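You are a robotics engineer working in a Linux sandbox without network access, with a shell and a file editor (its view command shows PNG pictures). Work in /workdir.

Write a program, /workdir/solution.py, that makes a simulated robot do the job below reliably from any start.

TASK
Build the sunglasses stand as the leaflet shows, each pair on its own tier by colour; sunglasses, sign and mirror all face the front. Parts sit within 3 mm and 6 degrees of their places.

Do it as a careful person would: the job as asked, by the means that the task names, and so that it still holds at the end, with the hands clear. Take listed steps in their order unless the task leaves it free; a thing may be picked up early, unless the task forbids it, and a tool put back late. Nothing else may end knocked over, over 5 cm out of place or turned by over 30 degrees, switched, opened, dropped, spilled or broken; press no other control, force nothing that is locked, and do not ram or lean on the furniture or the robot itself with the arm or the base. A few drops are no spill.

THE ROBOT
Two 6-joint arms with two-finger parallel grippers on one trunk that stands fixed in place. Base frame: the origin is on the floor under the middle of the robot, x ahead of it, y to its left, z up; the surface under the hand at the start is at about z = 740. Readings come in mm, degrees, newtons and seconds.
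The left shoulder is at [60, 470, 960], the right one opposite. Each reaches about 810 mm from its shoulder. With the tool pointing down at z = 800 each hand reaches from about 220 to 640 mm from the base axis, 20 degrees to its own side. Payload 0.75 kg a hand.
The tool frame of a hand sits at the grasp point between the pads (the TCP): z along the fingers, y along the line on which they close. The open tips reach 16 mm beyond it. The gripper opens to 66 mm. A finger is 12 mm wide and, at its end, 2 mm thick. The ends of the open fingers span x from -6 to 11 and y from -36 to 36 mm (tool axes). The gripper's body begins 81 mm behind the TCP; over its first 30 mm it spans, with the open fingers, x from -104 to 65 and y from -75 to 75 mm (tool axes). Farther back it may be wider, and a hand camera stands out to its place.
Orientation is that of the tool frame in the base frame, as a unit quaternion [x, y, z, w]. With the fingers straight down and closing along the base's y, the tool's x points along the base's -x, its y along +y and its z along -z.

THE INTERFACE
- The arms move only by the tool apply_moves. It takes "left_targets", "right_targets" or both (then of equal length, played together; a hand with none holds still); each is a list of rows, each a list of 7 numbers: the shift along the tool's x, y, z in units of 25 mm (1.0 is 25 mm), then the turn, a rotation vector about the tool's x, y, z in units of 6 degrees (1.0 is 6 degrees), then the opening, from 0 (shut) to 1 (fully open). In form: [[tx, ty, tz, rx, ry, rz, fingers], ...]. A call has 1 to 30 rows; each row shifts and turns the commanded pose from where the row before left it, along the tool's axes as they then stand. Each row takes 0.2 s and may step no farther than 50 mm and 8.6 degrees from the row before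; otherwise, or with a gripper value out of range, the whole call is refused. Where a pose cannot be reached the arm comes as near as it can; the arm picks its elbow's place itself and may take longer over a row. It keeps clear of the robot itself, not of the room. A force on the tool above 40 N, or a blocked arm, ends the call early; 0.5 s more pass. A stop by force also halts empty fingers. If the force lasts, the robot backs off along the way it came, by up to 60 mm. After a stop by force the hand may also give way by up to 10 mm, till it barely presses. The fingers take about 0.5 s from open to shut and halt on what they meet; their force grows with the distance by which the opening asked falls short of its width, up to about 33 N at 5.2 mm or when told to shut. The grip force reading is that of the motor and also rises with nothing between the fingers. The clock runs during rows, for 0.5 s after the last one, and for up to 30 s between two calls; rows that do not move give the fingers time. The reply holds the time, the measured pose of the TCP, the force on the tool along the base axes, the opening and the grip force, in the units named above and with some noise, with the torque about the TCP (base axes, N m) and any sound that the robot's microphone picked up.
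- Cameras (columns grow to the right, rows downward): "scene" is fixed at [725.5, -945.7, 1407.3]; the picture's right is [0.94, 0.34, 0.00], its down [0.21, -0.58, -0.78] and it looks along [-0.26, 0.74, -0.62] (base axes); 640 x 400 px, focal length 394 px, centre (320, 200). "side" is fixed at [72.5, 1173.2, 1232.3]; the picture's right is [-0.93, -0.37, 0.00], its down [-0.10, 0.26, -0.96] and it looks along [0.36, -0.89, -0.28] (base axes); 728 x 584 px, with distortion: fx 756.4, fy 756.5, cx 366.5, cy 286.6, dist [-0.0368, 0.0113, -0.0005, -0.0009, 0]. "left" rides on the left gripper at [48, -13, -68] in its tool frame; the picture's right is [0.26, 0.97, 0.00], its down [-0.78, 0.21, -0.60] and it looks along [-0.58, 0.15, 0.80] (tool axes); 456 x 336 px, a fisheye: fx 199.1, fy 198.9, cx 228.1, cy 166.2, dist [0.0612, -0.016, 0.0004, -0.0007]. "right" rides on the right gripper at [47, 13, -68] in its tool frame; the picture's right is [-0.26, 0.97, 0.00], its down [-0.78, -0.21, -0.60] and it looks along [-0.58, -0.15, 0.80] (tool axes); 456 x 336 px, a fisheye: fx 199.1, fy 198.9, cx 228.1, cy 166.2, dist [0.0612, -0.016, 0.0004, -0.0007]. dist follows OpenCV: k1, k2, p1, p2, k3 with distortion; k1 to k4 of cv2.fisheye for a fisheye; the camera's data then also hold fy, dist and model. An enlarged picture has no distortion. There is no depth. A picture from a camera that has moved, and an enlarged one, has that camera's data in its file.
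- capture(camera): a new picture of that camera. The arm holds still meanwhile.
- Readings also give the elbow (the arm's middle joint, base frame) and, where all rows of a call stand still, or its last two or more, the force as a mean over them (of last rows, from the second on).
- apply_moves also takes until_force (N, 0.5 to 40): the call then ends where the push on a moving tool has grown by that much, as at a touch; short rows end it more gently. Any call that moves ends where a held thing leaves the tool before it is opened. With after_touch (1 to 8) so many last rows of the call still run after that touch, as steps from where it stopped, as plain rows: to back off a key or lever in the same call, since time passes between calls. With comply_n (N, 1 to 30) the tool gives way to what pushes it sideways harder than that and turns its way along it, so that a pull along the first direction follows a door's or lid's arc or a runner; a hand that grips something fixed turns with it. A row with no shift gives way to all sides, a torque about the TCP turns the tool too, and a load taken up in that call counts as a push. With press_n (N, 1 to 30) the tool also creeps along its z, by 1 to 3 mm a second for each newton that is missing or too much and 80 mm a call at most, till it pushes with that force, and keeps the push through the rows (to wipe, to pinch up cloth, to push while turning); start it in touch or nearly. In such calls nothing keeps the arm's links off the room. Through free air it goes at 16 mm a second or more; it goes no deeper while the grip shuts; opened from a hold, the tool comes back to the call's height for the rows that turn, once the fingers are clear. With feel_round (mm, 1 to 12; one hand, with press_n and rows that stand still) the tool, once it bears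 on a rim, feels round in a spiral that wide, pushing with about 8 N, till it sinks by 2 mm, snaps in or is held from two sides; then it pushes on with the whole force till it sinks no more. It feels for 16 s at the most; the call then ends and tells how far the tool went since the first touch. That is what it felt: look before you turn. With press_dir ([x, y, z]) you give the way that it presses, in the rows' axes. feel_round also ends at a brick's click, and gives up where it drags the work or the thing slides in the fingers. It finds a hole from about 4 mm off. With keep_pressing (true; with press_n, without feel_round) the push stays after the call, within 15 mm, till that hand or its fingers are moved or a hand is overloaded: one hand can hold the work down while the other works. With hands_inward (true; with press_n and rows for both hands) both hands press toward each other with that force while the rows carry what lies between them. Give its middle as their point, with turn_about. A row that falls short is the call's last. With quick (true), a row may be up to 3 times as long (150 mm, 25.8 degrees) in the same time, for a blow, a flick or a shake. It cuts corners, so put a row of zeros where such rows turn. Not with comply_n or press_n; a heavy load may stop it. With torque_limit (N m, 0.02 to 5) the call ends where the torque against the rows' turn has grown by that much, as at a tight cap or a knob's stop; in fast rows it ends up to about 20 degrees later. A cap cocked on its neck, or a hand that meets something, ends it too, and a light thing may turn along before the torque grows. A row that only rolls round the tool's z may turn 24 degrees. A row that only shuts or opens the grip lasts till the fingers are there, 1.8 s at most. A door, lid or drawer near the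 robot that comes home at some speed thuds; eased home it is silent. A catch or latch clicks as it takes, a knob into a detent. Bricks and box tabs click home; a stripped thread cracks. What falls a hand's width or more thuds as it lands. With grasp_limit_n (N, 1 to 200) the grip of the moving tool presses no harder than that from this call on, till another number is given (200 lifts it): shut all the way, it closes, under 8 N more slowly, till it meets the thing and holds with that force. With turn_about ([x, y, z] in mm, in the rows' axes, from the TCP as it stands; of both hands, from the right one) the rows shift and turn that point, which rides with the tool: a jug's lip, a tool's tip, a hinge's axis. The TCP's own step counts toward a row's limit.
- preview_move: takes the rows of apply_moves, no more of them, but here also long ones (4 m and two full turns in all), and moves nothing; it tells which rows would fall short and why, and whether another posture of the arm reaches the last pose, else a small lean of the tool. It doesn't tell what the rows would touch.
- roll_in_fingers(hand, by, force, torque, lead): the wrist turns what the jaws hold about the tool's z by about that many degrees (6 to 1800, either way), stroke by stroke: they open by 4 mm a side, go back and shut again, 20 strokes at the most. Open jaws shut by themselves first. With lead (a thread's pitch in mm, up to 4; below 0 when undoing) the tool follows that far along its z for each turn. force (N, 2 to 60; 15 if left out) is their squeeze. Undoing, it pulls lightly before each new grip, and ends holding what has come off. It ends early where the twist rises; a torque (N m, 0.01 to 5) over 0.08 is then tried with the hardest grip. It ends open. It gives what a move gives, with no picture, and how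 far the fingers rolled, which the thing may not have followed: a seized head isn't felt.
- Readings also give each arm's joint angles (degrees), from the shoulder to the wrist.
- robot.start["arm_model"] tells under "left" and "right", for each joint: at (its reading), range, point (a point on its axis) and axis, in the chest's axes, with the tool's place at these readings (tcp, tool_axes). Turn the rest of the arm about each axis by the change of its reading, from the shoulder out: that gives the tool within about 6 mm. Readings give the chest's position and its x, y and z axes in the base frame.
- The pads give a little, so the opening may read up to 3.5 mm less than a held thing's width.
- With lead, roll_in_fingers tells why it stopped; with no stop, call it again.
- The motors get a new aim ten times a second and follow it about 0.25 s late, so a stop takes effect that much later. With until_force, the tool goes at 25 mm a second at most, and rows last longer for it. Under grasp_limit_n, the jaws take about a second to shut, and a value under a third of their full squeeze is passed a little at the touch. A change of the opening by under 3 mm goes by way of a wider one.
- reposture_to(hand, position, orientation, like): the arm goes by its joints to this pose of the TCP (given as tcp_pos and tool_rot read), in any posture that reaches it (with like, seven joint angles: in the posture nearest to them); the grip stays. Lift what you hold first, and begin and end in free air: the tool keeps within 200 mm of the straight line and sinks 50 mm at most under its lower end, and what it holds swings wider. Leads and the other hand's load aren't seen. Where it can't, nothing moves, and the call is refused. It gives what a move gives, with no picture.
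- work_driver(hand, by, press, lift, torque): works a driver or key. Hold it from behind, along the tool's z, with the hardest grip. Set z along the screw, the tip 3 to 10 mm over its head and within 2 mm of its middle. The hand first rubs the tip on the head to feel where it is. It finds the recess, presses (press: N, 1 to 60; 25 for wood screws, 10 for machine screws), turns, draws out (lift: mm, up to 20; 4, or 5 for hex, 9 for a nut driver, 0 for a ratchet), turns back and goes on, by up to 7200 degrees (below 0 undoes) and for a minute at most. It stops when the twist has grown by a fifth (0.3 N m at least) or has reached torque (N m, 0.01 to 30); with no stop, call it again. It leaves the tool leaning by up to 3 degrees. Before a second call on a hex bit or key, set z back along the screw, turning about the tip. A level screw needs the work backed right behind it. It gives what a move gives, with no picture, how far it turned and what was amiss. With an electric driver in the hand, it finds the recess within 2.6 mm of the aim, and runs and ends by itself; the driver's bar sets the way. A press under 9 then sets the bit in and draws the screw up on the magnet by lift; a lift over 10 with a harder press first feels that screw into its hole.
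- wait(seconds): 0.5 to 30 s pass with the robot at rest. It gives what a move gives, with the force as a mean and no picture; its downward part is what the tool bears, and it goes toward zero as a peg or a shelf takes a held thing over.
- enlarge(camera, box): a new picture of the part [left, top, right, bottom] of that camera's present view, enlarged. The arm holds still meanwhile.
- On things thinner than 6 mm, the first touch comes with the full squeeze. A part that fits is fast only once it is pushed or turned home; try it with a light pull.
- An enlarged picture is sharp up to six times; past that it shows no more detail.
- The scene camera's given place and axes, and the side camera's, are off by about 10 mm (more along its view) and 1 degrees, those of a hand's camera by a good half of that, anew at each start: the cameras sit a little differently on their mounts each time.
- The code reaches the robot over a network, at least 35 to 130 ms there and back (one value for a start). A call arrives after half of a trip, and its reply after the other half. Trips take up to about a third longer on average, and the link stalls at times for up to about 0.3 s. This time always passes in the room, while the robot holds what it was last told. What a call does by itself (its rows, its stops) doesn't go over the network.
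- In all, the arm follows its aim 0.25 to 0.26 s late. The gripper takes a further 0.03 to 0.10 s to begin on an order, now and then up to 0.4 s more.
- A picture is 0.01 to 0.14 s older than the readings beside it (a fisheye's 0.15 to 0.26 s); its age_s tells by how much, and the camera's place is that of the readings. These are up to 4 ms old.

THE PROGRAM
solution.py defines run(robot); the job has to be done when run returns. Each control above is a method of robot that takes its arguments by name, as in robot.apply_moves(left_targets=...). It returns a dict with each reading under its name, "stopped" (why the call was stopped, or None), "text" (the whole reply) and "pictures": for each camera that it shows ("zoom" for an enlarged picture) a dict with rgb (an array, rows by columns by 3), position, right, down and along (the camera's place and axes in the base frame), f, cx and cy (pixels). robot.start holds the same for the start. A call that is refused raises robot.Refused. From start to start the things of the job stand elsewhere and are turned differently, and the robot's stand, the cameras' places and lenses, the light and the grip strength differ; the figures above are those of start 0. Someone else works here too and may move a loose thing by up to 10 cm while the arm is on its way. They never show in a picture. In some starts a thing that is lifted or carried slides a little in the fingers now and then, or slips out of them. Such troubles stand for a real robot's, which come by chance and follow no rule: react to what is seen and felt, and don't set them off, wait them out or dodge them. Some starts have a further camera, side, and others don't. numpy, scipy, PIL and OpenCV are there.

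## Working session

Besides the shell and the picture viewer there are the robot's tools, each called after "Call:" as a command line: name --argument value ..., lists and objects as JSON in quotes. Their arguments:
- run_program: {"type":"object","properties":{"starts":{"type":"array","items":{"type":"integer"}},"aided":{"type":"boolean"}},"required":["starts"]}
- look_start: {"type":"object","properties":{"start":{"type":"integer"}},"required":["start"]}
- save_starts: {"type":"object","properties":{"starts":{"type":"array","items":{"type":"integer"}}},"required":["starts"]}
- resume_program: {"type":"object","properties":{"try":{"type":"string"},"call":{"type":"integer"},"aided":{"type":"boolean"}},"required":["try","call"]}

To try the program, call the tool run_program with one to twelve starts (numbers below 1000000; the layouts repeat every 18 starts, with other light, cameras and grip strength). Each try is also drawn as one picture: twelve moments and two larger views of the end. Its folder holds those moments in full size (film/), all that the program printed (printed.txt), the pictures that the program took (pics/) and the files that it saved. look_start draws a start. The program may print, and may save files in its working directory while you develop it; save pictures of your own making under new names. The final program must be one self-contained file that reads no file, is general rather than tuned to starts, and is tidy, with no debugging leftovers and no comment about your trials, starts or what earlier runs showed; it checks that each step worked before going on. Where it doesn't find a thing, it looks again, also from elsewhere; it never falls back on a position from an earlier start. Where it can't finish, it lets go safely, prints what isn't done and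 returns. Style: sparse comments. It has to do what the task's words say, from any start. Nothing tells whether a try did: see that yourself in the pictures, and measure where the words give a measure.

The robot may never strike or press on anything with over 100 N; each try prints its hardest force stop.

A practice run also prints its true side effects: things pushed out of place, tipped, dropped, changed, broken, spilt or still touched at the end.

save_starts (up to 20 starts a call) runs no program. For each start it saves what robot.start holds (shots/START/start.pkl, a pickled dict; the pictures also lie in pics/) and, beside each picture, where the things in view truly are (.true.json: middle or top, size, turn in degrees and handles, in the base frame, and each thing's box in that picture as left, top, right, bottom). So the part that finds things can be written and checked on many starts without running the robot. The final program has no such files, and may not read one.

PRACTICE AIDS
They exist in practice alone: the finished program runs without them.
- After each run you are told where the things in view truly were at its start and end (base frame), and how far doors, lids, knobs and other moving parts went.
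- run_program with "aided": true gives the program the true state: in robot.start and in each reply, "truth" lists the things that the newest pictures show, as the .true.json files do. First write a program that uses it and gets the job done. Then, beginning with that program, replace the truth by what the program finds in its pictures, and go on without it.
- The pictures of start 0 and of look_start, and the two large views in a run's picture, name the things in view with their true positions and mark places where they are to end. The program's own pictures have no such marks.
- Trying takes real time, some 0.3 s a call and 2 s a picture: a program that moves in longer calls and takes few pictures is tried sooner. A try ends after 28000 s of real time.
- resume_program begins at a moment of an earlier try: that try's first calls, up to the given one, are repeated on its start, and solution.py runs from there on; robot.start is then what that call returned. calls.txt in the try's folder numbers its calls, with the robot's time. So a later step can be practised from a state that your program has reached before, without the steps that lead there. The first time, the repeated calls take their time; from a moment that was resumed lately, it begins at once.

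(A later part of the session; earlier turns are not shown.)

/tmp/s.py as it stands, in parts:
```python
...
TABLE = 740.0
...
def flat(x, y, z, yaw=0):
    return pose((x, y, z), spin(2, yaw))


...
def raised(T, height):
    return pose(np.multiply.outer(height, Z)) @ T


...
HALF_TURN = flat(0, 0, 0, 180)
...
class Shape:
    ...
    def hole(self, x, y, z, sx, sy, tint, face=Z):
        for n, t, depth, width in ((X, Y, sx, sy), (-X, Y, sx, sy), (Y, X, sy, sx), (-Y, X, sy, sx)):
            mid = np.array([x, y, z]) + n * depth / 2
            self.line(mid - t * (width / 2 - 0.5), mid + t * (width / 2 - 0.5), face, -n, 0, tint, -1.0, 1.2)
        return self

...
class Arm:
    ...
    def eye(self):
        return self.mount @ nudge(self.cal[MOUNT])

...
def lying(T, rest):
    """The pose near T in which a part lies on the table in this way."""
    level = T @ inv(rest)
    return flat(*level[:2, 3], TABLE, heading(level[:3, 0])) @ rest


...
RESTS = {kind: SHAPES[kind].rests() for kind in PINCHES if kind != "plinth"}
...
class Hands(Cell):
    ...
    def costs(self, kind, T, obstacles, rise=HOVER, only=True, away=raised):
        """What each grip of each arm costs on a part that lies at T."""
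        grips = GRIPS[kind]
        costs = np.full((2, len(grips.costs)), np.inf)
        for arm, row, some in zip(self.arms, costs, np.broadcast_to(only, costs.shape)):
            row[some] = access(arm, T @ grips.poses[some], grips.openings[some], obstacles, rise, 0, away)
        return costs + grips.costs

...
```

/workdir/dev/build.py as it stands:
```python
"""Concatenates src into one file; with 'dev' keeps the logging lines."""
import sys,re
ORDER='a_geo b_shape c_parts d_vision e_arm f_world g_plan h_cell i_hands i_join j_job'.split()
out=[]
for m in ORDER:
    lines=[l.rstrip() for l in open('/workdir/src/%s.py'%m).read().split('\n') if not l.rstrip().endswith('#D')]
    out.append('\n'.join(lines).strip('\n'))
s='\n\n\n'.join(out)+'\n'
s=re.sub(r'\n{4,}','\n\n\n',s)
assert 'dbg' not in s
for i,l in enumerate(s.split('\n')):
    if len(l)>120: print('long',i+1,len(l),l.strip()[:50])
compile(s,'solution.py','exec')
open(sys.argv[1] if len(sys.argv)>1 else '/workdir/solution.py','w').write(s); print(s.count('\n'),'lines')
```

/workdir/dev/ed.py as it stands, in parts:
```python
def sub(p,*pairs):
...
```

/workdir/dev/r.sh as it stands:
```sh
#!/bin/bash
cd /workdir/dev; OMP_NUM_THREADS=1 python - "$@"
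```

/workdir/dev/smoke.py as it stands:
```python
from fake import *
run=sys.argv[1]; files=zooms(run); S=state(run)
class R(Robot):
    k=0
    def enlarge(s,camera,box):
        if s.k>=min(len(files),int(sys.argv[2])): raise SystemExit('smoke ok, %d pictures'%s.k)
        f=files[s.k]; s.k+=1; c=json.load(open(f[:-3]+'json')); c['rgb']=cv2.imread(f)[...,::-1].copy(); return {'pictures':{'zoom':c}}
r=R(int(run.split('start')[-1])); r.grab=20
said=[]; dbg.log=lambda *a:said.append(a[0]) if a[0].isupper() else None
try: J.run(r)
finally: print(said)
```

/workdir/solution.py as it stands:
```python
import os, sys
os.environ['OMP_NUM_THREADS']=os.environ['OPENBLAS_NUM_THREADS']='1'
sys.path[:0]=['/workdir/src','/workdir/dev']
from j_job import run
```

```bash
cd /workdir; cat src/i_join.py
```

```text
from i_hands import *  #D

# ---------------------------------------------------------------- joining

PLAY = {"beam": (0.3, 0.3, 0.1, 0.15, 0.15, 1.3), "sign": (0.3, 0.3, 0.2, 1.5, 0.3, 0.3),
        "mirror": (0.3, 0.3, 0.2, 1.5, 0.3, 0.6), "sunglasses": (1, 1, 0.3, 0.4, 0.4, 0.8)}

TENON_LIGHT = {"temple bar": 0.4, "grooved bar": 1.05}  # the least brightness of a tenon's top against the bar's own


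def play_of(part):
    return np.array(PLAY.get(part.kind.split()[-1], (0.25, 0.25, 0.1, 0.2, 0.2, 0.9)))


def misfit(part):
    return twist(inv(part.parent.T @ part.place) @ part.where())


def seated(part, depth, slack=1.6):
    """Sunglasses lie loose in their groove; the other parts are guided once they are well in."""
    miss = abs(misfit(part))
    if "sunglasses" in part.kind:
        return norm(miss[:2]) < slack and miss[2] < 2.8 and miss[3:].max() < 4
    return norm(miss[:2]) < 3.5 and miss[2] < min(0.4 * depth, 5) and miss[3:].max() < 6


def next_aim(taps):
    """Where to aim after these failed taps, each given by its aim and by where the part came down."""
    spots = lattice(*[np.linspace(-4, 4, 25)] * 2)

    def near(points, sigma):
        return np.exp(-0.5 * (norm(spots - points, axis=-1) / sigma) ** 2)
    chance = np.prod([near(0, 1.2)] + [1 - 0.8 * near(down, 1.1) for _, down in taps], 0)
    best = spots[(near(spots[:, None], 1.1) @ chance).argmax()]
    return best - sum(down - aim for aim, down in taps) / (len(taps) + 0.7)


class Joiner(Hands):
    """Fits parts into the stand."""

    def __init__(self, robot):
        super().__init__(robot)
        self.stand, self.astray = [], False

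    def loosen(self):
        """After a touch each part of the stand may lie anywhere within its play."""
        offsets = [np.clip(misfit(part), -2 * play_of(part), 2 * play_of(part)) for part in self.stand[1:]]
        self.blur(self.stand[:1], on_table(0.7, 0.3))
        for part, offset in zip(self.stand[1:], offsets):
            kept = 1 if "sunglasses" in part.kind else 0.6
            self.tie(part, part.parent, part.place @ nudge(kept * offset), play_of(part))

    def squared(self, T, limit):
        """The pose T turned about its upright, by no more than the limit, to run with the plinth."""
        turn = (heading((inv(T) @ self.stand[0].T)[:3, 0]) + 90) % 180 - 90
        return T @ flat(0, 0, 0, np.clip(turn, -limit, limit))

    def peek(self, arm, goal, height, parent):
        """The posture beside the goal from which the camera sees most of what is to take the held part."""
        points = app(parent.T, parent.shape.edges[:, :3])
        points = points[np.argsort(norm(points - goal[:3, 3] - 15 * Z, axis=1))[:200:2]]
        shifts = np.r_[[0 * X], 45 * spin(2, np.arange(0, 360, 45))[:, :, 0]] + height * Z
        T = goal @ pose(shifts) @ inv(arm.held.T)
        q, ease = reachable(arm, T)
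        solids = np.r_[moved(arm.held.shape.screen, arm.held.T), fingers(arm.width, -60).screen]
        shows = [1 - hidden(app(inv(t @ arm.eye()), points), moved(solids, inv(arm.eye()))).mean() for t in T]
        free = (ease > 0) & (self.obstacles().clearance(arm, q, self.hand(arm)) > 12)
        return q[np.argmax(np.where(free, shows, 0) + 0.05 * (np.arange(len(q)) == 0))]

    def lower(self, arm, goal, heights):
        """Comes down over a pose without ever rising, as a joint that turns back first loses its way."""
        height = (arm.held.where() - goal)[2, 3]
        for i, step in enumerate([*heights, heights[-1], heights[-1]]):
            miss = self.carry(arm, raised(goal, min(step, height - 0.7)))
            height = (arm.held.where() - goal)[2, 3]
            if i >= len(heights) - 1 and (norm(miss[:2]) < 0.9 or height < heights[-1] - 1.2):
                break

    def enter_slot(self, arm, goal, depth):
        """Dips one corner of a tab into its slot, slides it against two walls and rights it there."""
        half = TABS[arm.held.kind]

        def leaning(signs, x, y, z, pitch, roll):
            corner = np.r_[signs * half, -depth]
            R = spin(1, signs[0] * np.degrees(pitch / half[0] / 2)) @ spin(0, -signs[1] * roll)
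            return goal @ pose(np.r_[signs * (half + [x, y]), z], R) @ pose(-corner)

        def ease(signs):
            q, ease = reachable(arm, np.array([leaning(signs, *stage) for stage in stages]) @ inv(arm.held.T))
            return min(ease.min(), self.obstacles().clearance(arm, q[:1], spheres(arm.width, arm))[0])

        stages = ((-4, -half[1], 0, 8, 20), (-4, -half[1], -2.5, 8, 20), (-4, 1.5, -4, 8, 16), (-4, 1, -4.5, 8, 3),
                  (2.5, 0.5, -5, 8, 0), (1.5, 0, -8, 4, 0))
        signs = max(lattice((1, -1), (1, -1)), key=ease)
        self.lower(arm, leaning(signs, *stages[0]), (8, 3))
        for stage in stages[1:]:
            self.carry(arm, leaning(signs, *stage), 0.1, 0)

    def lay_on(self, arm):
        """Nothing guides sunglasses, so they are brought by sight to just over their place; tells whether they are."""
        part = arm.held
        for _ in range(3):
            for _ in range(5):
                miss = self.carry(arm, raised(part.parent.T @ part.place, 1.6))
                if norm(miss[:2]) < 0.65 and abs(miss[2]) < 1:
                    break
            self.check_held(arm, part.parent, around=part.parent.T @ part.place)
            miss = misfit(part)
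            dbg.log("  lay", miss)  #D
            if norm(miss[:2]) < 0.9 and miss[2] < 3:
                break
        return norm(miss[:2]) < 2 and miss[2] < 3.5

    def tenon_shows(self, arm, bar):
        """Whether a tenon fills the bar's hole. The readings cannot tell, as the beam tips under a bar that sits on it."""
        pic = arm.zoom(app(bar.where(), lattice((-45, 45), (-25, 25), (0, 15))))
        self.age(arm)
        self.blur([bar], IN_GRIP)
        self.track(arm, pic, bar)
        T = self.predict(arm, bar)[0]

        def light(x, z):
            points = app(T, lattice((x - 1, x, x + 1), (-1, 0, 1), (z,)))
            return np.median(sample(pic.colour, pic.project(points)[None])[..., 0]) + 1e-3
        ratio = max(min(light(5.5 * end, z) / light(11.5 * end, 10) for end in (1, -1)) for z in (9.3, 8))
        dbg.log("  tenon %.2f" % ratio)  #D
        return ratio > TENON_LIGHT[bar.kind]

    def press_home(self, arm, depth):
        """Follows up a part that has touched down; tells whether it went home."""
        part = arm.held
        parent, place = part.parent, part.place
        if misfit(part)[2] > max(depth - 2.5, 3):
            return False
        goal = self.squared(self.squared(parent.T, 1.5 * ("bar" in part.kind)) @ place, 1)
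        for push in (1, 3, 5):
            if self.carry(arm, goal, 0.12, push)[2] < 2:
                break
        dbg.log("  home %.1f" % misfit(part)[2])  #D
        return self.tenon_shows(arm, part) if "bar" in part.kind else misfit(part)[2] < 4

    def go_in(self, arm, depth, aim):
        """One try at putting the held part in; tells whether it went home, and where it came down."""
        part = arm.held
        goal = self.squared(part.parent.T @ part.place, 0.4)
        if "sunglasses" in part.kind:
            self.lower(arm, goal, (10, 6.5))
            return self.lay_on(arm), aim
        if part.kind in TABS:
            self.enter_slot(arm, goal @ pose((*aim, 0)), depth)
            return self.press_home(arm, depth), aim
        if "bar" in part.kind:  # a beam that tips takes its tenon outward
            goal = goal @ pose(0.4 * unit(part.place[:3, 3] * Y) @ part.place[:3, :3])
        self.lower(arm, goal @ pose((*aim, 0)), (depth + 5.5, depth + 3))
        down = (inv(goal) @ part.where())[:2, 3]
        self.carry(arm, raised(goal @ pose((*aim, 0)), max(depth - 5, 0)), 0.1, 0)
        return self.press_home(arm, depth), down

    def let_go(self, arm, depth):
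        """Opens the hand and looks whether the part sits in its place; if not, grips it again."""
        part, g, score, tool = arm.held, arm.grip, arm.held.score, arm.tool()
        self.release(arm)
        part.built = True
        self.stand.append(part)
        for rise in (28, 55):
            self.reach(arm, raised(tool, rise), partly=True)
            self.loosen()
            self.blur([part], np.array([1, 1, 1, 1, 1, 1]))
            seen = part in self.watch(arm, part, part.parent, around=part.parent.T @ part.place)
            dbg.log("  RESULT", part.kind, seen, "%.2f %.2f" % (part.score, score), misfit(part))  #D
            clear = seen and (depth > 30 or part.score > 0.72 * min(score, 0.6))
            if clear and seated(part, depth) and ("bar" not in part.kind or self.tenon_shows(arm, part)):
                self.reach(arm, raised(tool, HOVER + 5), partly=True)
                return True
        self.stand.pop().built = False
        if not seen or abs(misfit(part)[3:]).max() > 8:
            self.put(part, raised(part.parent.T @ part.place, depth / 2), np.array([2, 2, 3, 2, 2, 2]))
        self.reach(arm, raised(part.T @ GRIPS[part.kind].poses[g], 8))
        self.close_on(part, arm, g)
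        return False

    def check_over(self, arm):
        """Looks at the held part and at its place on the stand."""
        part = arm.held
        self.loosen()
        return any(seen.built for seen in self.check_held(arm, part.parent, around=part.parent.T @ part.place))

    def insert(self, arm, parent, place, depth):
        """Fits the held part at its place in the parent's frame."""
        part, taps = arm.held, []
        part.parent, part.place = parent, place
        for attempt in range(12):
            if attempt % 4 == 0:
                self.travel(arm, self.peek(arm, parent.T @ place, depth + 28, parent))
                if not self.check_over(arm):
                    self.astray = True
                    raise Trouble("the stand is not where it was")
                self.carry(arm, raised(parent.T @ place, depth + 20), 0.5)
            self.carry(arm, raised(parent.T @ place, depth + 10))
            self.check_held(arm, parent, around=parent.T @ place)
            dbg.checkpoint(self, "enter")  #D
            aim = next_aim(taps)
            home, down = self.go_in(arm, depth, aim)
            dbg.log("  try", attempt, home, aim, down)  #D
            if home and self.let_go(arm, depth):
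                return
            taps.append((aim, down))
            self.lift(arm, depth + 18 - misfit(part)[2], 0.3)
            self.loosen()
        raise Trouble("the %s does not go in" % part.kind)

    def inspect(self, part):
        """Looks at a part of the stand from several sides; tells whether it showed."""
        seen = 0
        self.blur([part], on_table(2, 1))
        for slope, skip, arm in itertools.product((60, 35), (0, 3), self.arms):
            if seen < 2 and self.view(app(part.T, 25 * Z), 210, slope, skip, [arm]):
                seen += part in self.watch(arm, part, part.parent)
        dbg.log("INSPECT", part.kind, seen, misfit(part))  #D
        return seen > 0

    def reseat(self, part):
        """Grips sunglasses that have crept and lays them anew; tells whether a hand could get at them."""
        grips = GRIPS[part.kind]
        costs = self.costs(part.kind, part.T, self.obstacles(part), only=grips.widths > 5, away=behind)
        if np.isinf(costs.min()):
            return False
        a, g = np.argwhere(costs == costs.min())[0]
        dbg.log("RESEAT", part.kind, costs.min())  #D
        arm = self.arms[a]
        self.grasp(part, arm, g, away=behind)
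        try:
            self.check_held(arm, part.parent)
            self.lay_on(arm)
        finally:
            self.release(arm)
            self.reach(arm, behind(arm.tool(), HOVER), 0.3, partly=True)
        return True

    def find_stand(self):
        """Finds the plinth afresh, should it have been moved, and with it all that stands on it."""
        plinth, parts = self.stand[0], self.parts
        for skip in range(3):
            if not (arm := self.view(plinth.T[:3, 3], 380, 25 * skip, skip)):
                continue
            pic = arm.zoom(frame(arm, plinth.T[:3, 3], 210))
            self.age(arm)
            self.parts = [part for part in parts if not part.built]
            found = self.search(arm, pic, [("plinth", np.eye(4))], in_workspace)
            self.parts = parts
            if found:
                dbg.log("STAND", twist(inv(plinth.T) @ found[0].T))  #D
                self.tie(plinth, found[0], np.eye(4), np.zeros(6))
                for part in self.stand[1:]:
                    self.tie(part, part.parent, part.place, play_of(part))
                return
        self.blur(self.stand, on_table(10, 4))
        self.scan(plinth.T[:3, 3], 300, 50)
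```

```bash
cd /workdir; cat src/j_job.py
```

```text
from i_join import *  #D

# ---------------------------------------------------------------- the job

RESTAGE, HANDOVER = 50, 110


def stand_at(T):
    poses = [T]
    for _, parent, place, _ in STEPS[1:]:
        poses.append(poses[parent] @ pose(place))
    return [(SHAPES[step[0]], T) for step, T in zip(STEPS, poses)]


def turns(kind):
    return np.array([np.eye(4), HALF_TURN][:2 if SHAPES[kind].period == 180 else 1])


def track_between(start, end):
    n = 2 + int(norm((end - start)[:3, 3]) / 25)
    return pose(np.linspace(start[:3, 3], end[:3, 3], n), start[:3, :3])


def ferrying(site):
    """Whether the stand leaves free the stretch of table that both arms reach."""
    return norm(site[:2, 3] - [330, 0]) > 230


def detours(kind, placing, ferry):
    """What it costs each arm to get on from each grip: by setting the part down, and by passing it over."""
    grips, onward = GRIPS[kind], placing
    for _ in range(3):
        taken = onward + np.where(grips.skews, np.inf, grips.costs)
        passed = np.array([np.where(grips.shareable, costs, np.inf).min(1) for costs in taken[::-1]]) + HANDOVER
        retaken = np.where(grips.upright, taken, np.inf).min(None if ferry else 1, keepdims=True)
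        parked = np.where(grips.upright, retaken + RESTAGE, np.inf) + np.zeros((2, 1))
        onward = np.min([placing, parked, passed], 0)
    return parked, passed


class Job(Joiner):
    def __init__(self, robot):
        super().__init__(robot)
        self.site, self.setbacks = None, 0
        self.mishaps = Trouble, robot.Refused, np.linalg.LinAlgError

    def loose(self, kind=None):
        return [p for p in self.parts if not p.built and p.kind in PINCHES and kind in (None, p.kind)]

    def fixtures(self, more=()):
        return Obstacles([(p.shape, p.T) for p in self.parts if p.kind in ("holder", "leaflet")] + [*more])

    def placing(self, kind, goal, obstacles, depth):
        """What each grip of each arm costs at the goal."""
        grips = GRIPS[kind]
        costs = [self.costs(kind, T, obstacles, depth + 30, grips.firm) for T in goal @ turns(kind)]
        return np.min(costs, 0) - grips.costs

    def in_the_way(self, site):
        """The things that stand on the plinth's way to the site, or too near it."""
        plinth = self.the("plinth")

        def gap(part):
            local = app(inv(track_between(plinth.T, site)), app(part.T, part.shape.edges[::6, :3]))
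            gaps = norm(np.maximum(abs(local[..., :2]) - [60, 86], 0), axis=-1)
            return min(gaps[1:].min() - 10, (gaps[-1] - np.where(local[-1, :, 2] > 40, 35, 0)).min())
        staying = norm((site - plinth.T)[:3, 3]) < 1
        return [part for part in self.parts if part is not plinth and gap(part) < (-9 if staying else 0)]

    def choose_site(self):
        """Where the stand is easiest to build. The plinth is too heavy to lift, so it keeps its heading."""
        here, fixtures, taking = self.the("plinth").T, self.fixtures(), {}
        for kind, grips in GRIPS.items():
            costs = np.array([self.costs(kind, part.T, fixtures, only=grips.upright | grips.firm)
                              for part in self.loose(kind)])
            regrip = np.where(np.isfinite(costs.min(2, keepdims=True)) & (kind not in SLOTS), RESTAGE, np.inf)
            costs = np.minimum(np.where(grips.firm, costs - grips.costs, np.inf), regrip)
            taking[kind] = [np.minimum(costs, transfer).mean(0) + grips.costs
                            for transfer in (HANDOVER + ROUGH, HANDOVER + ROUGH if kind in SLOTS else RESTAGE + 20)]

        def effort(site):
            cost = sum(30 if part.kind in MOVABLE else np.inf for part in self.in_the_way(site))
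            if site is not here and app(site, SHAPES["plinth"].corners)[:, 0].min() < 245:
                return np.inf
            return cost + 40 * (site is not here) + 0.1 * norm((site - here)[:3, 3])
        best, chosen, movable = np.inf, None, np.isfinite(self.costs("plinth", here, fixtures).min())
        spots = lattice(range(330, 520, 30), range(-170, 200, 30))
        for _ in range(2):
            sites = [here] + [pose((x, y, TABLE), here[:3, :3]) for x, y in spots if movable and x >= 330]
            for cost, site in sorted(((effort(site), site) for site in sites), key=lambda pair: pair[0]):
                stand = stand_at(site)
                for n in (18, 1, 3, 13, 4, 14, 5, 15, 17, 2, 16):
                    if cost < best:
                        kind, _, _, depth = STEPS[n]
                        placing = self.placing(kind, stand[n][1], self.fixtures(stand[:n]), depth)
                        cost += (placing + taking[kind][int(ferrying(site))]).min()
                if cost < best:
                    best, chosen = cost, site
            if chosen is None:
                raise Trouble("there is no place where the arms can build the stand")
            spots = chosen[:2, 3] + lattice((-12, 0, 12), (-12, 0, 12))
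        dbg.log("SITE", chosen[:2, 3], heading(here[:3, 0]), best)  #D
        return chosen

    def park(self, arm, onward=None):
        """Sets the held part down on a free spot, off the site, from which it can be taken on its onward way."""
        part, grips, plinth = arm.held, GRIPS[arm.held.kind], self.the("plinth")
        onward = np.tile(np.where(grips.firm, 0, np.inf), (2, 1)) if onward is None else onward
        onward = np.where(grips.upright & (grips.skews == 0), onward, np.inf)
        track = [(plinth.shape, T) for T in track_between(plinth.T, self.site)] if plinth else []
        now, later = self.obstacles(), self.obstacles(more=stand_at(self.site) + track)
        tips = spheres(arm.wide)[:2 * len(FINGER)]
        z = TABLE + max(1 - (app(inv(part.T), tips[:, :3])[:, 2] - 1.25 * tips[:, 3]).min(), 0)
        spots = pose(RNG.uniform((290, -700, z), (680, 500, z), (6000, 3)), spin(2, RNG.uniform(0, 360, 6000)))
        spots = spots[reachable(arm, spots @ inv(part.T))[1] > 6]
        ahead = onward + grips.costs + 20 * (1 + grips.poses[:, 2, 2])
        ahead = np.min([np.where(reachable(self.arms[a], spots @ grips.poses[g])[1] > 8, ahead[a, g], np.inf)
                        for a in (0, 1) for g in np.argsort(ahead[a])[:12]], 0)
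        outline = app(spots, part.shape.edges[::len(part.shape.edges) // 40, :3])
        room = np.where(outline[..., 0].min(1) > 255, later.distance(outline, table=False), 0)
        if part.shuns:
            room[norm((spots - part.shuns.T)[:, :2, 3], axis=1) < 250] = 0
        bound = 0.02 * norm((spots - part.where())[:, :2, 3], axis=1) + np.where(room > 14, 0.8 * (50 - room), np.inf)
        best, chosen = np.inf, None
        for n, i in enumerate(np.argsort(bound + ahead)[:200]):
            cost = bound[i] + access(arm, (spots[i] @ inv(part.T))[None], np.array([arm.wide]), now, HOVER)[0]
            if cost < best and (n < 15 or chosen is None):
                cost += (self.costs(part.kind, raised(spots[i], TABLE - z), later, only=np.isfinite(onward)) + onward).min()
                best, chosen = (cost, spots[i]) if cost < best else (best, chosen)
        if chosen is None:
            raise Trouble("there is no room to set the %s down" % part.kind)
        dbg.log("PARK", part.kind, chosen[:2, 3], round(best))  #D
        self.set_down(arm, chosen)

    def holding(self):
        """The arm that holds a part which can be set down, if any."""
        return next((arm for arm in self.arms if arm.held and GRIPS[arm.held.kind].upright[arm.grip]), None)

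    def busy(self):
        """What it costs each arm to take hold of something."""
        return np.array([[np.inf if arm.held else 0] for arm in self.arms])

    def blockers(self, part, price, *spared):
        """The fewest loose parts that have to go for a fair price, which is reckoned without the parts it is given."""
        gone = [p for p in self.loose() if p is not part and p not in spared and p.kind in MOVABLE]
        fair = price(gone).min() + 2 * RESTAGE
        if np.isinf(fair):
            raise Trouble("the %s is out of reach" % part.kind)
        if price([]).min() < fair:
            return []
        for other in sorted(gone, key=lambda p: -norm((p.T - part.T)[:3, 3])):
            if price([p for p in gone if p is not other]).min() < fair:
                gone.remove(other)
        for other in gone:
            other.shuns = part
        dbg.log("BLOCKERS", part.kind, [p.kind for p in gone])  #D
        return gone

    def take(self, parts, onward=None, *spared):
        """Picks up the one of these parts that costs least, with what each grip costs afterwards, or one in its way."""
        def price(part, gone=()):
            ahead = np.where(GRIPS[part.kind].upright, 0, np.inf) if onward is None else onward
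            costs = self.costs(part.kind, part.T, self.obstacles(part, *gone), only=np.isfinite(ahead))
            return costs + ahead + self.busy()
        part = min(parts, key=lambda p: min(price(p).min(), 1000 + price(p, self.loose()).min()))
        blockers = self.blockers(part, lambda gone: price(part, gone), *spared)
        if blockers:
            return self.take(blockers, None, part, *spared)
        costs = price(part) + 8 * self.setbacks * RNG.random(len(GRIPS[part.kind].costs))
        a, g = np.argwhere(costs == costs.min())[0]
        self.pick(part, self.arms[a], g)

    def set_aside(self, parts):
        if not self.holding():
            self.take(parts)
        self.park(self.holding())

    def cut_off(self):
        """The loose parts that the growing stand would keep the hands from."""
        stand, kinds = stand_at(self.site), [step[0] for step in STEPS]

        def price(part, steps):
            return self.costs(part.kind, part.T, self.fixtures(stand[:steps]), only=GRIPS[part.kind].upright).min()
        return [part for part in self.loose() if part.kind not in SLOTS
                and price(part, len(kinds) - 1 - kinds[::-1].index(part.kind)) > price(part, len(self.stand)) + RESTAGE]

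    def bring(self, kind, goal, depth):
        """Gets a part of this kind into a hand so that it can go to the goal; tells the arm and the part's turn."""
        grips, ferry = GRIPS[kind], ferrying(self.site)
        for _ in range(10):
            if (arm := self.holding()) and arm.held.kind != kind:
                self.park(arm)
                continue
            arm = next((arm for arm in self.arms if arm.held), None)
            if arm and arm.held.kind != kind:
                self.put_away(arm)
                raise Trouble("a hand had to be freed for the %s" % kind)
            bare = self.placing(kind, goal, self.obstacles(*self.loose()), depth)

            def price(gone):
                costs = self.placing(kind, goal, self.obstacles(*gone), depth)
                return costs[np.isfinite(bare).any(1)].min(1, initial=np.inf).sum()
            if not arm and (blockers := self.blockers(self.stand[0], price)):
                self.take(blockers)
                self.park(self.holding())
                continue
            placing = self.placing(kind, goal, self.obstacles(), depth)
            parked, passed = detours(kind, placing, ferry)
            onward = np.min([placing, parked, passed], 0)
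            if not arm:
                self.take([part for part in self.loose(kind) if part.parent] or self.loose(kind), onward)
                continue
            a, g = self.arms.index(arm), arm.grip
            T = raised(goal, 2.5) @ turns(kind) @ inv(arm.held.T)
            direct = access(arm, T, np.full(len(T), arm.wide), self.obstacles(), depth + 30, -3)
            if grips.firm[g] and direct.min() < min(parked[a, g], passed[a, g], 1000) + 20:
                return arm, turns(kind)[direct.argmin()]
            if parked[a, g] < passed[a, g]:
                self.park(arm, np.minimum(placing, passed))
            else:
                self.hand_over(arm, onward[1 - a] + grips.costs)
        raise Trouble("no way to bring the %s" % kind)

    def turn_holder(self):
        """Where the sign or the mirror is out of reach, the holder is turned and drawn in a little by the sign."""
        sign, holder, grips = self.the("sign"), self.the("holder"), GRIPS["sign"]
        others, apart = self.obstacles(sign), self.obstacles(*map(self.the, ("holder", *SLOTS)))

        def price(move):
            around = self.obstacles(*self.loose(), holder, more=[(SHAPES["holder"], move @ holder.T)])
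            return sum(self.costs(kind, move @ self.the(kind).T, around, only=GRIPS[kind].firm).min() for kind in SLOTS)
        if price(np.eye(4)) < 75:
            return
        options, arm = [], min(self.arms, key=lambda arm: norm(arm.shoulder - sign.T[:3, 3]))
        for skew, far, turn in lattice((0, -10, 10, -20, 20), (0, 15, 30), (0, -45, 45)):
            turned = about(sign.T[:3, 3], skew)
            move = pose(far * spin(2, heading(arm.shoulder - sign.T[:3, 3]) + turn)[:, 0]) @ turned
            cost = sum(access(arm, T @ sign.T @ grips.poses, grips.openings + 0.5 * abs(skew), others, HOVER)
                       for T in (turned, move)) + np.where(grips.firm, 0, np.inf)
            room = apart.distance(app(move @ holder.T, holder.shape.edges[:, :3]), table=False)
            total = price(move) + 0.3 * (cost.min() + far + abs(skew)) + 5 * max(5 - room, 0)
            options.append((total, cost.argmin(), move, skew))
        cost, g, move, skew = min(options, key=lambda option: option[0])
        dbg.log("HOLDER", price(np.eye(4)), cost, skew, (move @ holder.T - holder.T)[:2, 3])  #D
        if cost < price(np.eye(4)):
            self.drag(sign, arm, g, move @ sign.T, skew)

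    def lay_plinth(self):
        plinth = self.the("plinth")

        def price(gone=()):
            costs = np.maximum.accumulate([self.costs("plinth", T, self.obstacles(plinth, *gone)) for T in track])
            return costs[1:] + 20 * np.arange(len(track) - 1)[::-1, None, None] + self.busy()
        self.site = self.choose_site()
        for _ in range(16):
            track = track_between(plinth.T, self.site)
            if self.holding() or self.in_the_way(self.site):
                self.set_aside(self.in_the_way(self.site))
            elif norm((self.site - plinth.T)[:3, 3]) < 10:
                break
            elif blockers := self.blockers(plinth, price):
                self.set_aside(blockers)
            else:
                i, a, g = np.argwhere((costs := price()) == costs.min())[0]
                self.drag(plinth, self.arms[a], g, track[i + 1])
                self.site = self.choose_site()
        plinth.built, self.site = True, plinth.T
        self.stand.append(plinth)

    def add_part(self, kind, parent, place, depth):
        dbg.checkpoint(self, kind)  #D
        parent, plinth = self.stand[parent], self.stand[0]
        place = (np.eye(4) if parent.T[:3, 0] @ plinth.T[:3, 0] > 0 else HALF_TURN) @ pose(place)
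        arm, turn = self.bring(kind, parent.T @ place, depth)
        self.insert(arm, parent, place @ turn, depth)

    def review(self):
        """Sunglasses may creep while the stand grows, so each pair is looked at once more; tells what is amiss."""
        faults = []
        for part in [part for part in self.stand[::-1] if "sunglasses" in part.kind]:
            for attempt in range(4):
                seen = self.inspect(part)
                if not seen or seated(part, 5, 2.1) or attempt == 3 or not self.reseat(part):
                    break
            if not (seen and seated(part, 5, 3)):
                faults.append("the %s do not lie right" % part.kind)
        return ", ".join(faults)

    def put_away(self, arm):
        """Lets go of the held part just over a free spot, however it is held."""
        part, obstacles = arm.held, self.obstacles()
        spots = lattice(range(320, 620, 20), range(-660, 500, 20), (TABLE,))
        down = pose(spots, pointing(heading(spots - arm.shoulder), 0))
        hang = max(TABLE - app(down[0] @ part.T, part.shape.corners)[:, 2].min(), 16)
        T = raised(down, hang + (12 if part.unseen else 4))
        q, ease = reachable(arm, T)
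        room = obstacles.distance(app(T, part.shape.radius * lattice((-1, 0, 1), (-1, 0, 1), (0,))), 20, False)
        room = np.minimum(room, obstacles.clearance(arm, q, self.hand(arm), False))
        T = T[np.where(ease > 8, 0.02 * norm((T - arm.tool())[:, :2, 3], axis=1) - room, np.inf).argmin()]
        self.travel(arm, arm.joints(raised(T, 60)))
        self.reach(arm, T, 0.3)
        self.forget(part)
        arm.jaws(OPEN)
        self.lift(arm, 80)

    def recover(self):
        """After a mishap: finds out what the hands hold, lifts them clear and looks for what is missing."""
        for arm in self.arms:
            if arm.held:
                arm.jaws(0)
                if arm.width < 1:
                    self.forget(arm.held)
            if self.obstacles().clearance(arm, arm.q[None], self.hand(arm))[0] < 25:
                self.back_off(arm)
            if arm.held and (arm.held.unseen > 1 or self.setbacks == 5):
                self.put_away(arm)
        if self.astray:
            self.find_stand()
            self.astray, self.site = False, self.stand[0].T
            if len(self.stand) == 1:
                self.stand.pop().built = False
        if self.setbacks == 3 and (arm := self.holding()):
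            self.park(arm)

    def back_off(self, arm):
        """Draws the hand away by the clearer way: straight up or, if it is empty, along the fingers."""
        def gap(away):
            q = arm.joints(away(arm.tool(), np.array([8, 16, 28, 45])))
            return self.obstacles().clearance(arm, q, self.hand(arm)).sum()
        away = raised if arm.held else max(raised, behind, key=gap)
        self.reach(arm, away(arm.tool(), 45), 0.3, partly=True)

    def assemble(self):
        if not self.stand:
            if not self.drawn & set(SLOTS):
                self.turn_holder()
            self.lay_plinth()
        for part in self.cut_off() if len(self.stand) == 1 else ():
            self.set_aside([part])
        for step in STEPS[len(self.stand):]:
            self.add_part(*step)
            self.setbacks = 0
        dbg.checkpoint(self, "review")  #D
        return self.review()

    def build(self):
        """Works through the job, recovering from setbacks; tells why it gave up, if it did."""
        while self.setbacks < 9:
            try:
                if self.setbacks:
                    self.recover()
                if not self.surveyed:
                    self.survey()
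                    dbg.save(self, "survey")  #D
                    dbg.checkpoint(self, "start")  #D
                self.find_missing()
                if lacking := [kind for kind in PINCHES if self.missing(kind)]:
                    return "not found: " + ", ".join(lacking)
                return self.assemble()
            except self.mishaps as trouble:
                dbg.log("TROUBLE", trouble)  #D
                self.setbacks, reason = self.setbacks + 1, str(trouble)
                print("Setback:", reason)
        return reason

    def withdraw(self):
        for arm in self.arms:
            try:
                if arm.held:
                    self.put_away(arm)
                if self.obstacles().clearance(arm, arm.q[None], self.hand(arm))[0] < 25:
                    self.back_off(arm)
                self.travel(arm, arm.home, False)
            except self.mishaps as trouble:
                print("While withdrawing:", trouble)


def run(robot):
    robot = dbg.Counted(robot)  #D
    job = Job(robot)
    reason = job.build()
    job.withdraw()
    dbg.save(job)  #D
    if reason:
        left = ", ".join(step[0] for step in STEPS[len(job.stand):])
        print("Not done: %s. Still to fit: %s." % (reason, left or "nothing"))
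```

```bash
cd /workdir; cat dev/ed.py; cat dev/use.sh; dev/r.sh <<'EOF'
from ed import sub
sub('h_cell',('"""Looks closely, from several sides, which way up a part lies that may have fallen, and whether it lies flat."""','"""Looks from several sides which way up a part lies that may have fallen, and whether it lies flat."""'),
('''        poses = [lying(T, rest) for T in flipped for rest in (np.eye(4), *RESTS[kind]) if abs(rest[2, 2] - T[2, 2]) < 0.4
                 and max(rest[2, :3] @ T[2, :3], (rest @ HALF_TURN)[2, :3] @ T[2, :3] * (shape.period == 180)) > 0.9]
''','''
        def alike(rest, T):
            up = max(rest[2, :3] @ T[2, :3], (rest @ HALF_TURN)[2, :3] @ T[2, :3] * (shape.period == 180))
            return up > 0.9 and abs(rest[2, 2] - T[2, 2]) < 0.4
        poses = [lying(T, rest) for T in flipped for rest in (np.eye(4), *RESTS[kind]) if alike(rest, T)]
'''))
sub('i_join',('"""Whether a tenon fills the bar\'s hole. The readings cannot tell, as the beam tips under a bar that sits on it."""','"""Whether a tenon fills the bar\'s hole. The readings cannot tell, as the beam tips under a bar."""'))
sub('j_job',('''                cost += (self.costs(part.kind, raised(spots[i], TABLE - z), later, only=np.isfinite(onward)) + onward).min()
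''','''                retaking = self.costs(part.kind, raised(spots[i], TABLE - z), later, only=np.isfinite(onward))
                cost += (retaking + onward).min()
'''))
EOF
python dev/build.py; cd dev; python smoke.py 030_start160 25; cd ..; python -m pyflakes solution.py 2>&1 | head; grep -n "FIX\|COUNTS\|tried" solution.py
```

```text
def sub(p,*pairs):
    p='/workdir/src/'+p+'.py'; s=open(p).read()
    for a,b in pairs:
        if isinstance(a,tuple):
            i=s.index(a[0]); j=s.index(a[1],i+1) if a[1] else len(s); s=s[:i]+b+s[j:]; continue
        assert s.count(a)==1,(p,a,s.count(a))
        s=s.replace(a,b)
    open(p,'w').write(s)
#!/bin/bash
# use.sh module [run call]
sed -i "s/^from .* import run/from $1 import run/" /workdir/solution.py; [ -n "$2" ] && echo "$2 $3" > /workdir/dev/res.txt; true
2309 lines
['MOUNT', 'MOUNT']
python3.13: No module named pyflakessmoke ok, 25 pictures
```

Call:
run_program --starts '[180,181,183,185,187,189]'

```text
start 180: the program ran to its end; ended at 1000 s after 651 calls; force stops 0; side effects: none; picture: runs/032_start180/film.png
truly, at the start (base frame, mm): stand plinth middle [432.0, -114.0, 777.0], turned 70.0 degrees; tier beam middle [685.0, -315.0, 752.0], turned -149.0 degrees; grooved bar middle [727.0, -490.0, 747.0], turned -98.0 degrees; temple bar middle [511.0, -484.0, 748.0], turned -90.0 degrees; show sunglasses middle [337.0, 263.0, 762.0], turned -73.0 degrees; stand post middle [311.0, -253.0, 786.0], turned 85.0 degrees; tier beam middle [334.0, -310.0, 752.0], turned -89.0 degrees; grooved bar middle [480.0, -278.0, 747.0], turned 46.0 degrees; temple bar middle [555.0, -509.0, 748.0], turned 90.0 degrees; show sunglasses middle [348.0, 71.0, 761.0], turned -99.0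 degrees; stand post middle [287.0, -41.0, 786.0], turned -117.0 degrees; tier beam middle [299.0, -452.0, 752.0], turned 156.0 degrees; grooved bar middle [678.0, -131.0, 747.0], turned 77.0 degrees; temple bar middle [623.0, -507.0, 748.0], turned -94.0 degrees; show sunglasses middle [490.0, 115.0, 763.0], turned -97.0 degrees; stand post middle [586.0, -17.0, 786.0], turned 136.0 degrees
truly, at the end (base frame, mm): stand plinth middle [350.0, -18.0, 777.0], turned 67.0 degrees; tier beam middle [326.0, -8.0, 944.0], turned -113.0 degrees; grooved bar middle [386.0, -34.0, 951.0], turned -113.0 degrees; temple bar middle [267.0, 18.0, 952.0], turned -113.0 degrees; show sunglasses middle [386.0, -34.0, 820.0], turned 67.0 degrees; stand post middle [326.0, -8.0, 846.0], turned 67.0 degrees; tier beam middle [326.0, -8.0, 866.0], turned 67.0 degrees; grooved bar middle [386.0, -34.0, 795.0], turned -113.0 degrees; temple bar middle [267.0, 17.0, 874.0], turned -113.0 degrees; show sunglasses middle [386.0, -33.0, 897.0], turned 67.0 degrees; stand post middle [326.0, -8.0, 924.0], turned 67.0 degrees; tier beam middle [326.0, -7.0, 788.0], turned -114.0 degrees; grooved bar middle [386.0, -33.0, 873.0], turned 67.0 degrees; temple bar middle [267.0, 19.0, 796.0], turned -113.0 degrees; show sunglasses middle [386.0, -34.0, 977.0], turned 67.0 degrees; stand post middle [327.0, -8.0, 1002.0], turned 67.0 degrees

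start 181: the program ran to its end; ended at 882 s after 598 calls; force stops 0; side effects: none; picture: runs/032_start181/film.png
truly, at the start (base frame, mm): stand plinth middle [457.0, -35.0, 777.0], turned -68.0 degrees; tier beam middle [362.0, -155.0, 752.0], turned -90.0 degrees; grooved bar middle [639.0, -50.0, 747.0], turned 102.0 degrees; temple bar middle [485.0, -416.0, 748.0], turned -87.0 degrees; show sunglasses middle [395.0, 404.0, 762.0], turned -99.0 degrees; stand post middle [347.0, 148.0, 786.0], turned 27.0 degrees; tier beam middle [346.0, -204.0, 752.0], turned -92.0 degrees; grooved bar middle [611.0, -197.0, 747.0], turned -65.0 degrees; temple bar middle [543.0, -392.0, 748.0], turned -83.0 degrees; show sunglasses middle [293.0, 115.0, 761.0], turned -82.0 degrees; stand post middle [292.0, -48.0, 786.0], turned 99.0 degrees; tier beam middle [352.0, -417.0, 752.0], turned 19.0 degrees; grooved bar middle [728.0, -383.0, 747.0], turned -138.0 degrees; temple bar middle [603.0, -357.0, 748.0], turned -85.0 degrees; show sunglasses middle [519.0, 185.0, 763.0], turned -113.0 degrees; stand post middle [414.0, -270.0, 786.0], turned 14.0 degrees
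truly, at the end (base frame, mm): stand plinth middle [355.0, -35.0, 777.0], turned -70.0 degrees; tier beam middle [379.0, -26.0, 944.0], turned -70.0 degrees; grooved bar middle [318.0, -47.0, 951.0], turned -70.0 degrees; temple bar middle [440.0, -3.0, 874.0], turned -70.0 degrees; show sunglasses middle [318.0, -47.0, 820.0], turned -75.0 degrees; stand post middle [380.0, -25.0, 1002.0], turned 110.0 degrees; tier beam middle [379.0, -25.0, 866.0], turned 110.0 degrees; grooved bar middle [318.0, -48.0, 873.0], turned -70.0 degrees; temple bar middle [442.0, -8.0, 805.0], turned -74.0 degrees; show sunglasses middle [317.0, -48.0, 897.0], turned -70.0 degrees; stand post middle [379.0, -25.0, 924.0], turned 110.0 degrees; tier beam middle [379.0, -25.0, 788.0], turned 109.0 degrees; grooved bar middle [318.0, -47.0, 795.0], turned -73.0 degrees; temple bar middle [440.0, -3.0, 952.0], turned -70.0 degrees; show sunglasses middle [318.0, -47.0, 977.0], turned -70.0 degrees; stand post middle [379.0, -25.0, 846.0], turned -70.0 degrees
Setback: no free way for the left arm

start 183: the program ran to its end; ended at 1018 s after 664 calls; force stops 0; side effects: none; picture: runs/032_start183/film.png
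truly, at the start (base frame, mm): stand plinth middle [459.0, -16.0, 777.0], turned 180.0 degrees; tier beam middle [396.0, -148.0, 752.0], turned -82.0 degrees; grooved bar middle [627.0, -51.0, 747.0], turned 169.0 degrees; temple bar middle [500.0, -380.0, 748.0], turned -90.0 degrees; show sunglasses middle [379.0, 393.0, 762.0], turned -109.0 degrees; stand post middle [358.0, -73.0, 786.0], turned 174.0 degrees; tier beam middle [351.0, -257.0, 752.0], turned -102.0 degrees; grooved bar middle [611.0, -187.0, 747.0], turned -175.0 degrees; temple bar middle [557.0, -356.0, 748.0], turned -81.0 degrees; show sunglasses middle [286.0, 226.0, 761.0], turned -98.0 degrees; stand post middle [331.0, 33.0, 786.0], turned -171.0 degrees; tier beam middle [378.0, -433.0, 752.0], turned -46.0 degrees; grooved bar middle [679.0, -264.0, 747.0], turned 18.0 degrees; temple bar middle [712.0, -412.0, 748.0], turned -64.0 degrees; show sunglasses middle [444.0, 180.0, 763.0], turned -107.0 degrees; stand post middle [285.0, -65.0, 786.0], turned 30.0 degrees
truly, at the end (base frame, mm): stand plinth middle [459.0, -16.0, 777.0], turned 180.0 degrees; tier beam middle [459.0, -42.0, 944.0], turned 180.0 degrees; grooved bar middle [458.0, 23.0, 795.0], turned -180.0 degrees; temple bar middle [459.0, -107.0, 796.0], turned 0.0 degrees; show sunglasses middle [458.0, 23.0, 820.0], turned -179.0 degrees; stand post middle [459.0, -42.0, 1002.0], turned -180.0 degrees; tier beam middle [459.0, -42.0, 788.0], turned 0.0 degrees; grooved bar middle [460.0, 23.0, 951.0], turned 0.0 degrees; temple bar middle [461.0, -107.0, 874.0], turned 1.0 degrees; show sunglasses middle [458.0, 23.0, 897.0], turned -179.0 degrees; stand post middle [459.0, -41.0, 924.0], turned -180.0 degrees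; tier beam middle [460.0, -42.0, 866.0], turned -179.0 degrees; grooved bar middle [458.0, 23.0, 873.0], turned 1.0 degrees; temple bar middle [459.0, -106.0, 952.0], turned -1.0 degrees; show sunglasses middle [460.0, 23.0, 977.0], turned -180.0 degrees; stand post middle [459.0, -42.0, 846.0], turned 0.0 degrees

start 185: the program ran to its end; ended at 677 s after 497 calls; force stops 0; side effects: none; picture: runs/032_start185/film.png
truly, at the start (base frame, mm): stand plinth middle [452.0, -144.0, 777.0], turned -87.0 degrees; tier beam middle [361.0, -264.0, 752.0], turned -91.0 degrees; grooved bar middle [406.0, -506.0, 747.0], turned 164.0 degrees; temple bar middle [498.0, -359.0, 748.0], turned 81.0 degrees; show sunglasses middle [301.0, 279.0, 762.0], turned -112.0 degrees; stand post middle [399.0, 79.0, 786.0], turned 148.0 degrees; tier beam middle [362.0, -313.0, 752.0], turned -90.0 degrees; grooved bar middle [630.0, -65.0, 747.0], turned -27.0 degrees; temple bar middle [700.0, -233.0, 748.0], turned 110.0 degrees; show sunglasses middle [314.0, 106.0, 761.0], turned -93.0 degrees; stand post middle [349.0, -20.0, 786.0], turned 127.0 degrees; tier beam middle [361.0, -391.0, 752.0], turned -98.0 degrees; grooved bar middle [573.0, -402.0, 747.0], turned 106.0 degrees; temple bar middle [756.0, -525.0, 748.0], turned -71.0 degrees; show sunglasses middle [548.0, 73.0, 763.0], turned -110.0 degrees; stand post middle [292.0, -211.0, 786.0], turned 94.0 degrees
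truly, at the end (base frame, mm): stand plinth middle [340.0, -75.0, 777.0], turned -89.0 degrees; tier beam middle [366.0, -74.0, 866.0], turned 91.0 degrees; grooved bar middle [301.0, -76.0, 873.0], turned -89.0 degrees; temple bar middle [431.0, -74.0, 796.0], turned -89.0 degrees; show sunglasses middle [301.0, -76.0, 820.0], turned -87.0 degrees; stand post middle [399.0, 79.0, 786.0], turned 148.0 degrees; tier beam middle [366.0, -75.0, 788.0], turned -89.0 degrees; grooved bar middle [574.0, -138.0, 747.0], turned 65.0 degrees; temple bar middle [430.0, -73.0, 874.0], turned -89.0 degrees; show sunglasses middle [301.0, -76.0, 897.0], turned -88.0 degrees; stand post middle [365.0, -75.0, 846.0], turned -89.0 degrees; tier beam middle [365.0, -74.0, 944.0], turned -88.0 degrees; grooved bar middle [301.0, -76.0, 795.0], turned 93.0 degrees; temple bar middle [769.0, -526.0, 748.0], turned -30.0 degrees; show sunglasses middle [548.0, 73.0, 763.0], turned -110.0 degrees; stand post middle [365.0, -75.0, 924.0], turned 91.0 degrees
Setback: the right arm was stopped on its way
Setback: the right arm was stopped on its way
Setback: the temple bar does not show in the hand
Setback: the temple bar is out of reach
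Setback: the temple bar is out of reach
Setback: the temple bar is out of reach
Setback: the temple bar is out of reach
Setback: the temple bar is out of reach
Setback: the temple bar is out of reach
Setback: the temple bar is out of reach
Setback: the temple bar is out of reach
Setback: the temple bar is out of reach
Not done: the temple bar is out of reach. Still to fit: temple bar, grooved bar, pink sunglasses, post, cap, mirror.

start 187: the program ran to its end; ended at 1423 s after 928 calls; force stops 0; side effects: none; picture: runs/032_start187/film.png
truly, at the start (base frame, mm): stand plinth middle [631.0, -99.0, 777.0], turned 0.0 degrees; tier beam middle [372.0, -220.0, 752.0], turned 117.0 degrees; grooved bar middle [505.0, -247.0, 747.0], turned -95.0 degrees; temple bar middle [474.0, -511.0, 748.0], turned -86.0 degrees; show sunglasses middle [316.0, 268.0, 762.0], turned -91.0 degrees; stand post middle [386.0, -18.0, 786.0], turned -110.0 degrees; tier beam middle [373.0, -322.0, 752.0], turned -91.0 degrees; grooved bar middle [680.0, -246.0, 747.0], turned 167.0 degrees; temple bar middle [545.0, -482.0, 748.0], turned -84.0 degrees; show sunglasses middle [290.0, 37.0, 761.0], turned -95.0 degrees; stand post middle [315.0, -115.0, 786.0], turned -159.0 degrees; tier beam middle [371.0, -382.0, 752.0], turned -100.0 degrees; grooved bar middle [732.0, -401.0, 747.0], turned 123.0 degrees; temple bar middle [593.0, -470.0, 748.0], turned -90.0 degrees; show sunglasses middle [441.0, 94.0, 763.0], turned -78.0 degrees; stand post middle [518.0, -110.0, 786.0], turned -57.0 degrees
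truly, at the end (base frame, mm): stand plinth middle [324.0, -35.0, 777.0], turned -1.0 degrees; tier beam middle [325.0, -9.0, 944.0], turned -1.0 degrees; grooved bar middle [324.0, -74.0, 795.0], turned 180.0 degrees; temple bar middle [327.0, 56.0, 796.0], turned 178.0 degrees; show sunglasses middle [325.0, -74.0, 820.0], turned 0.0 degrees; stand post middle [325.0, -9.0, 846.0], turned 179.0 degrees; tier beam middle [325.0, -9.0, 866.0], turned -1.0 degrees; grooved bar middle [324.0, -73.0, 873.0], turned -2.0 degrees; temple bar middle [326.0, 56.0, 952.0], turned -1.0 degrees; show sunglasses middle [325.0, -73.0, 897.0], turned -2.0 degrees; stand post middle [325.0, -9.0, 924.0], turned 179.0 degrees; tier beam middle [325.0, -9.0, 788.0], turned -1.0 degrees; grooved bar middle [324.0, -73.0, 951.0], turned -1.0 degrees; temple bar middle [327.0, 56.0, 874.0], turned 178.0 degrees; show sunglasses middle [323.0, -72.0, 977.0], turned -2.0 degrees; stand post middle [325.0, -9.0, 1002.0], turned 179.0 degrees
Setback: the sign does not show in the hand
Setback: the sign does not show in the hand
Setback: the temple bar does not show in the hand
Setback: the temple bar does not show in the hand

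start 189: the program ran to its end; ended at 1126 s after 683 calls; force stops 0; side effects: none; picture: runs/032_start189/film.png
truly, at the start (base frame, mm): stand plinth middle [577.0, 121.0, 777.0], turned -5.0 degrees; tier beam middle [353.0, -58.0, 752.0], turned -92.0 degrees; grooved bar middle [432.0, 80.0, 747.0], turned 1.0 degrees; temple bar middle [433.0, -279.0, 748.0], turned 123.0 degrees; show sunglasses middle [298.0, 454.0, 762.0], turned -87.0 degrees; stand post middle [404.0, 168.0, 786.0], turned -15.0 degrees; tier beam middle [366.0, -119.0, 752.0], turned -93.0 degrees; grooved bar middle [535.0, -68.0, 747.0], turned -57.0 degrees; temple bar middle [538.0, -395.0, 748.0], turned -2.0 degrees; show sunglasses middle [289.0, 288.0, 761.0], turned -101.0 degrees; stand post middle [607.0, 331.0, 786.0], turned 134.0 degrees; tier beam middle [362.0, -171.0, 752.0], turned -90.0 degrees; grooved bar middle [619.0, -71.0, 747.0], turned 90.0 degrees; temple bar middle [698.0, -133.0, 748.0], turned -114.0 degrees; show sunglasses middle [444.0, 289.0, 763.0], turned -89.0 degrees; stand post middle [318.0, 22.0, 786.0], turned -161.0 degrees
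truly, at the end (base frame, mm): stand plinth middle [577.0, 121.0, 777.0], turned -5.0 degrees; tier beam middle [580.0, 147.0, 788.0], turned -5.0 degrees; grooved bar middle [574.0, 82.0, 795.0], turned -8.0 degrees; temple bar middle [586.0, 212.0, 874.0], turned -6.0 degrees; show sunglasses middle [575.0, 81.0, 820.0], turned -10.0 degrees; stand post middle [580.0, 147.0, 846.0], turned 175.0 degrees; tier beam middle [580.0, 147.0, 866.0], turned -5.0 degrees; grooved bar middle [574.0, 83.0, 873.0], turned -5.0 degrees; temple bar middle [589.0, 211.0, 805.0], turned -7.0 degrees; show sunglasses middle [574.0, 83.0, 897.0], turned -5.0 degrees; stand post middle [580.0, 147.0, 924.0], turned 175.0 degrees; tier beam middle [580.0, 147.0, 944.0], turned -6.0 degrees; grooved bar middle [573.0, 82.0, 951.0], turned 174.0 degrees; temple bar middle [586.0, 211.0, 952.0], turned -6.0 degrees; show sunglasses middle [572.0, 82.0, 977.0], turned -6.0 degrees; stand post middle [580.0, 147.0, 1002.0], turned -5.0 degrees
Setback: the temple bar has gone
```

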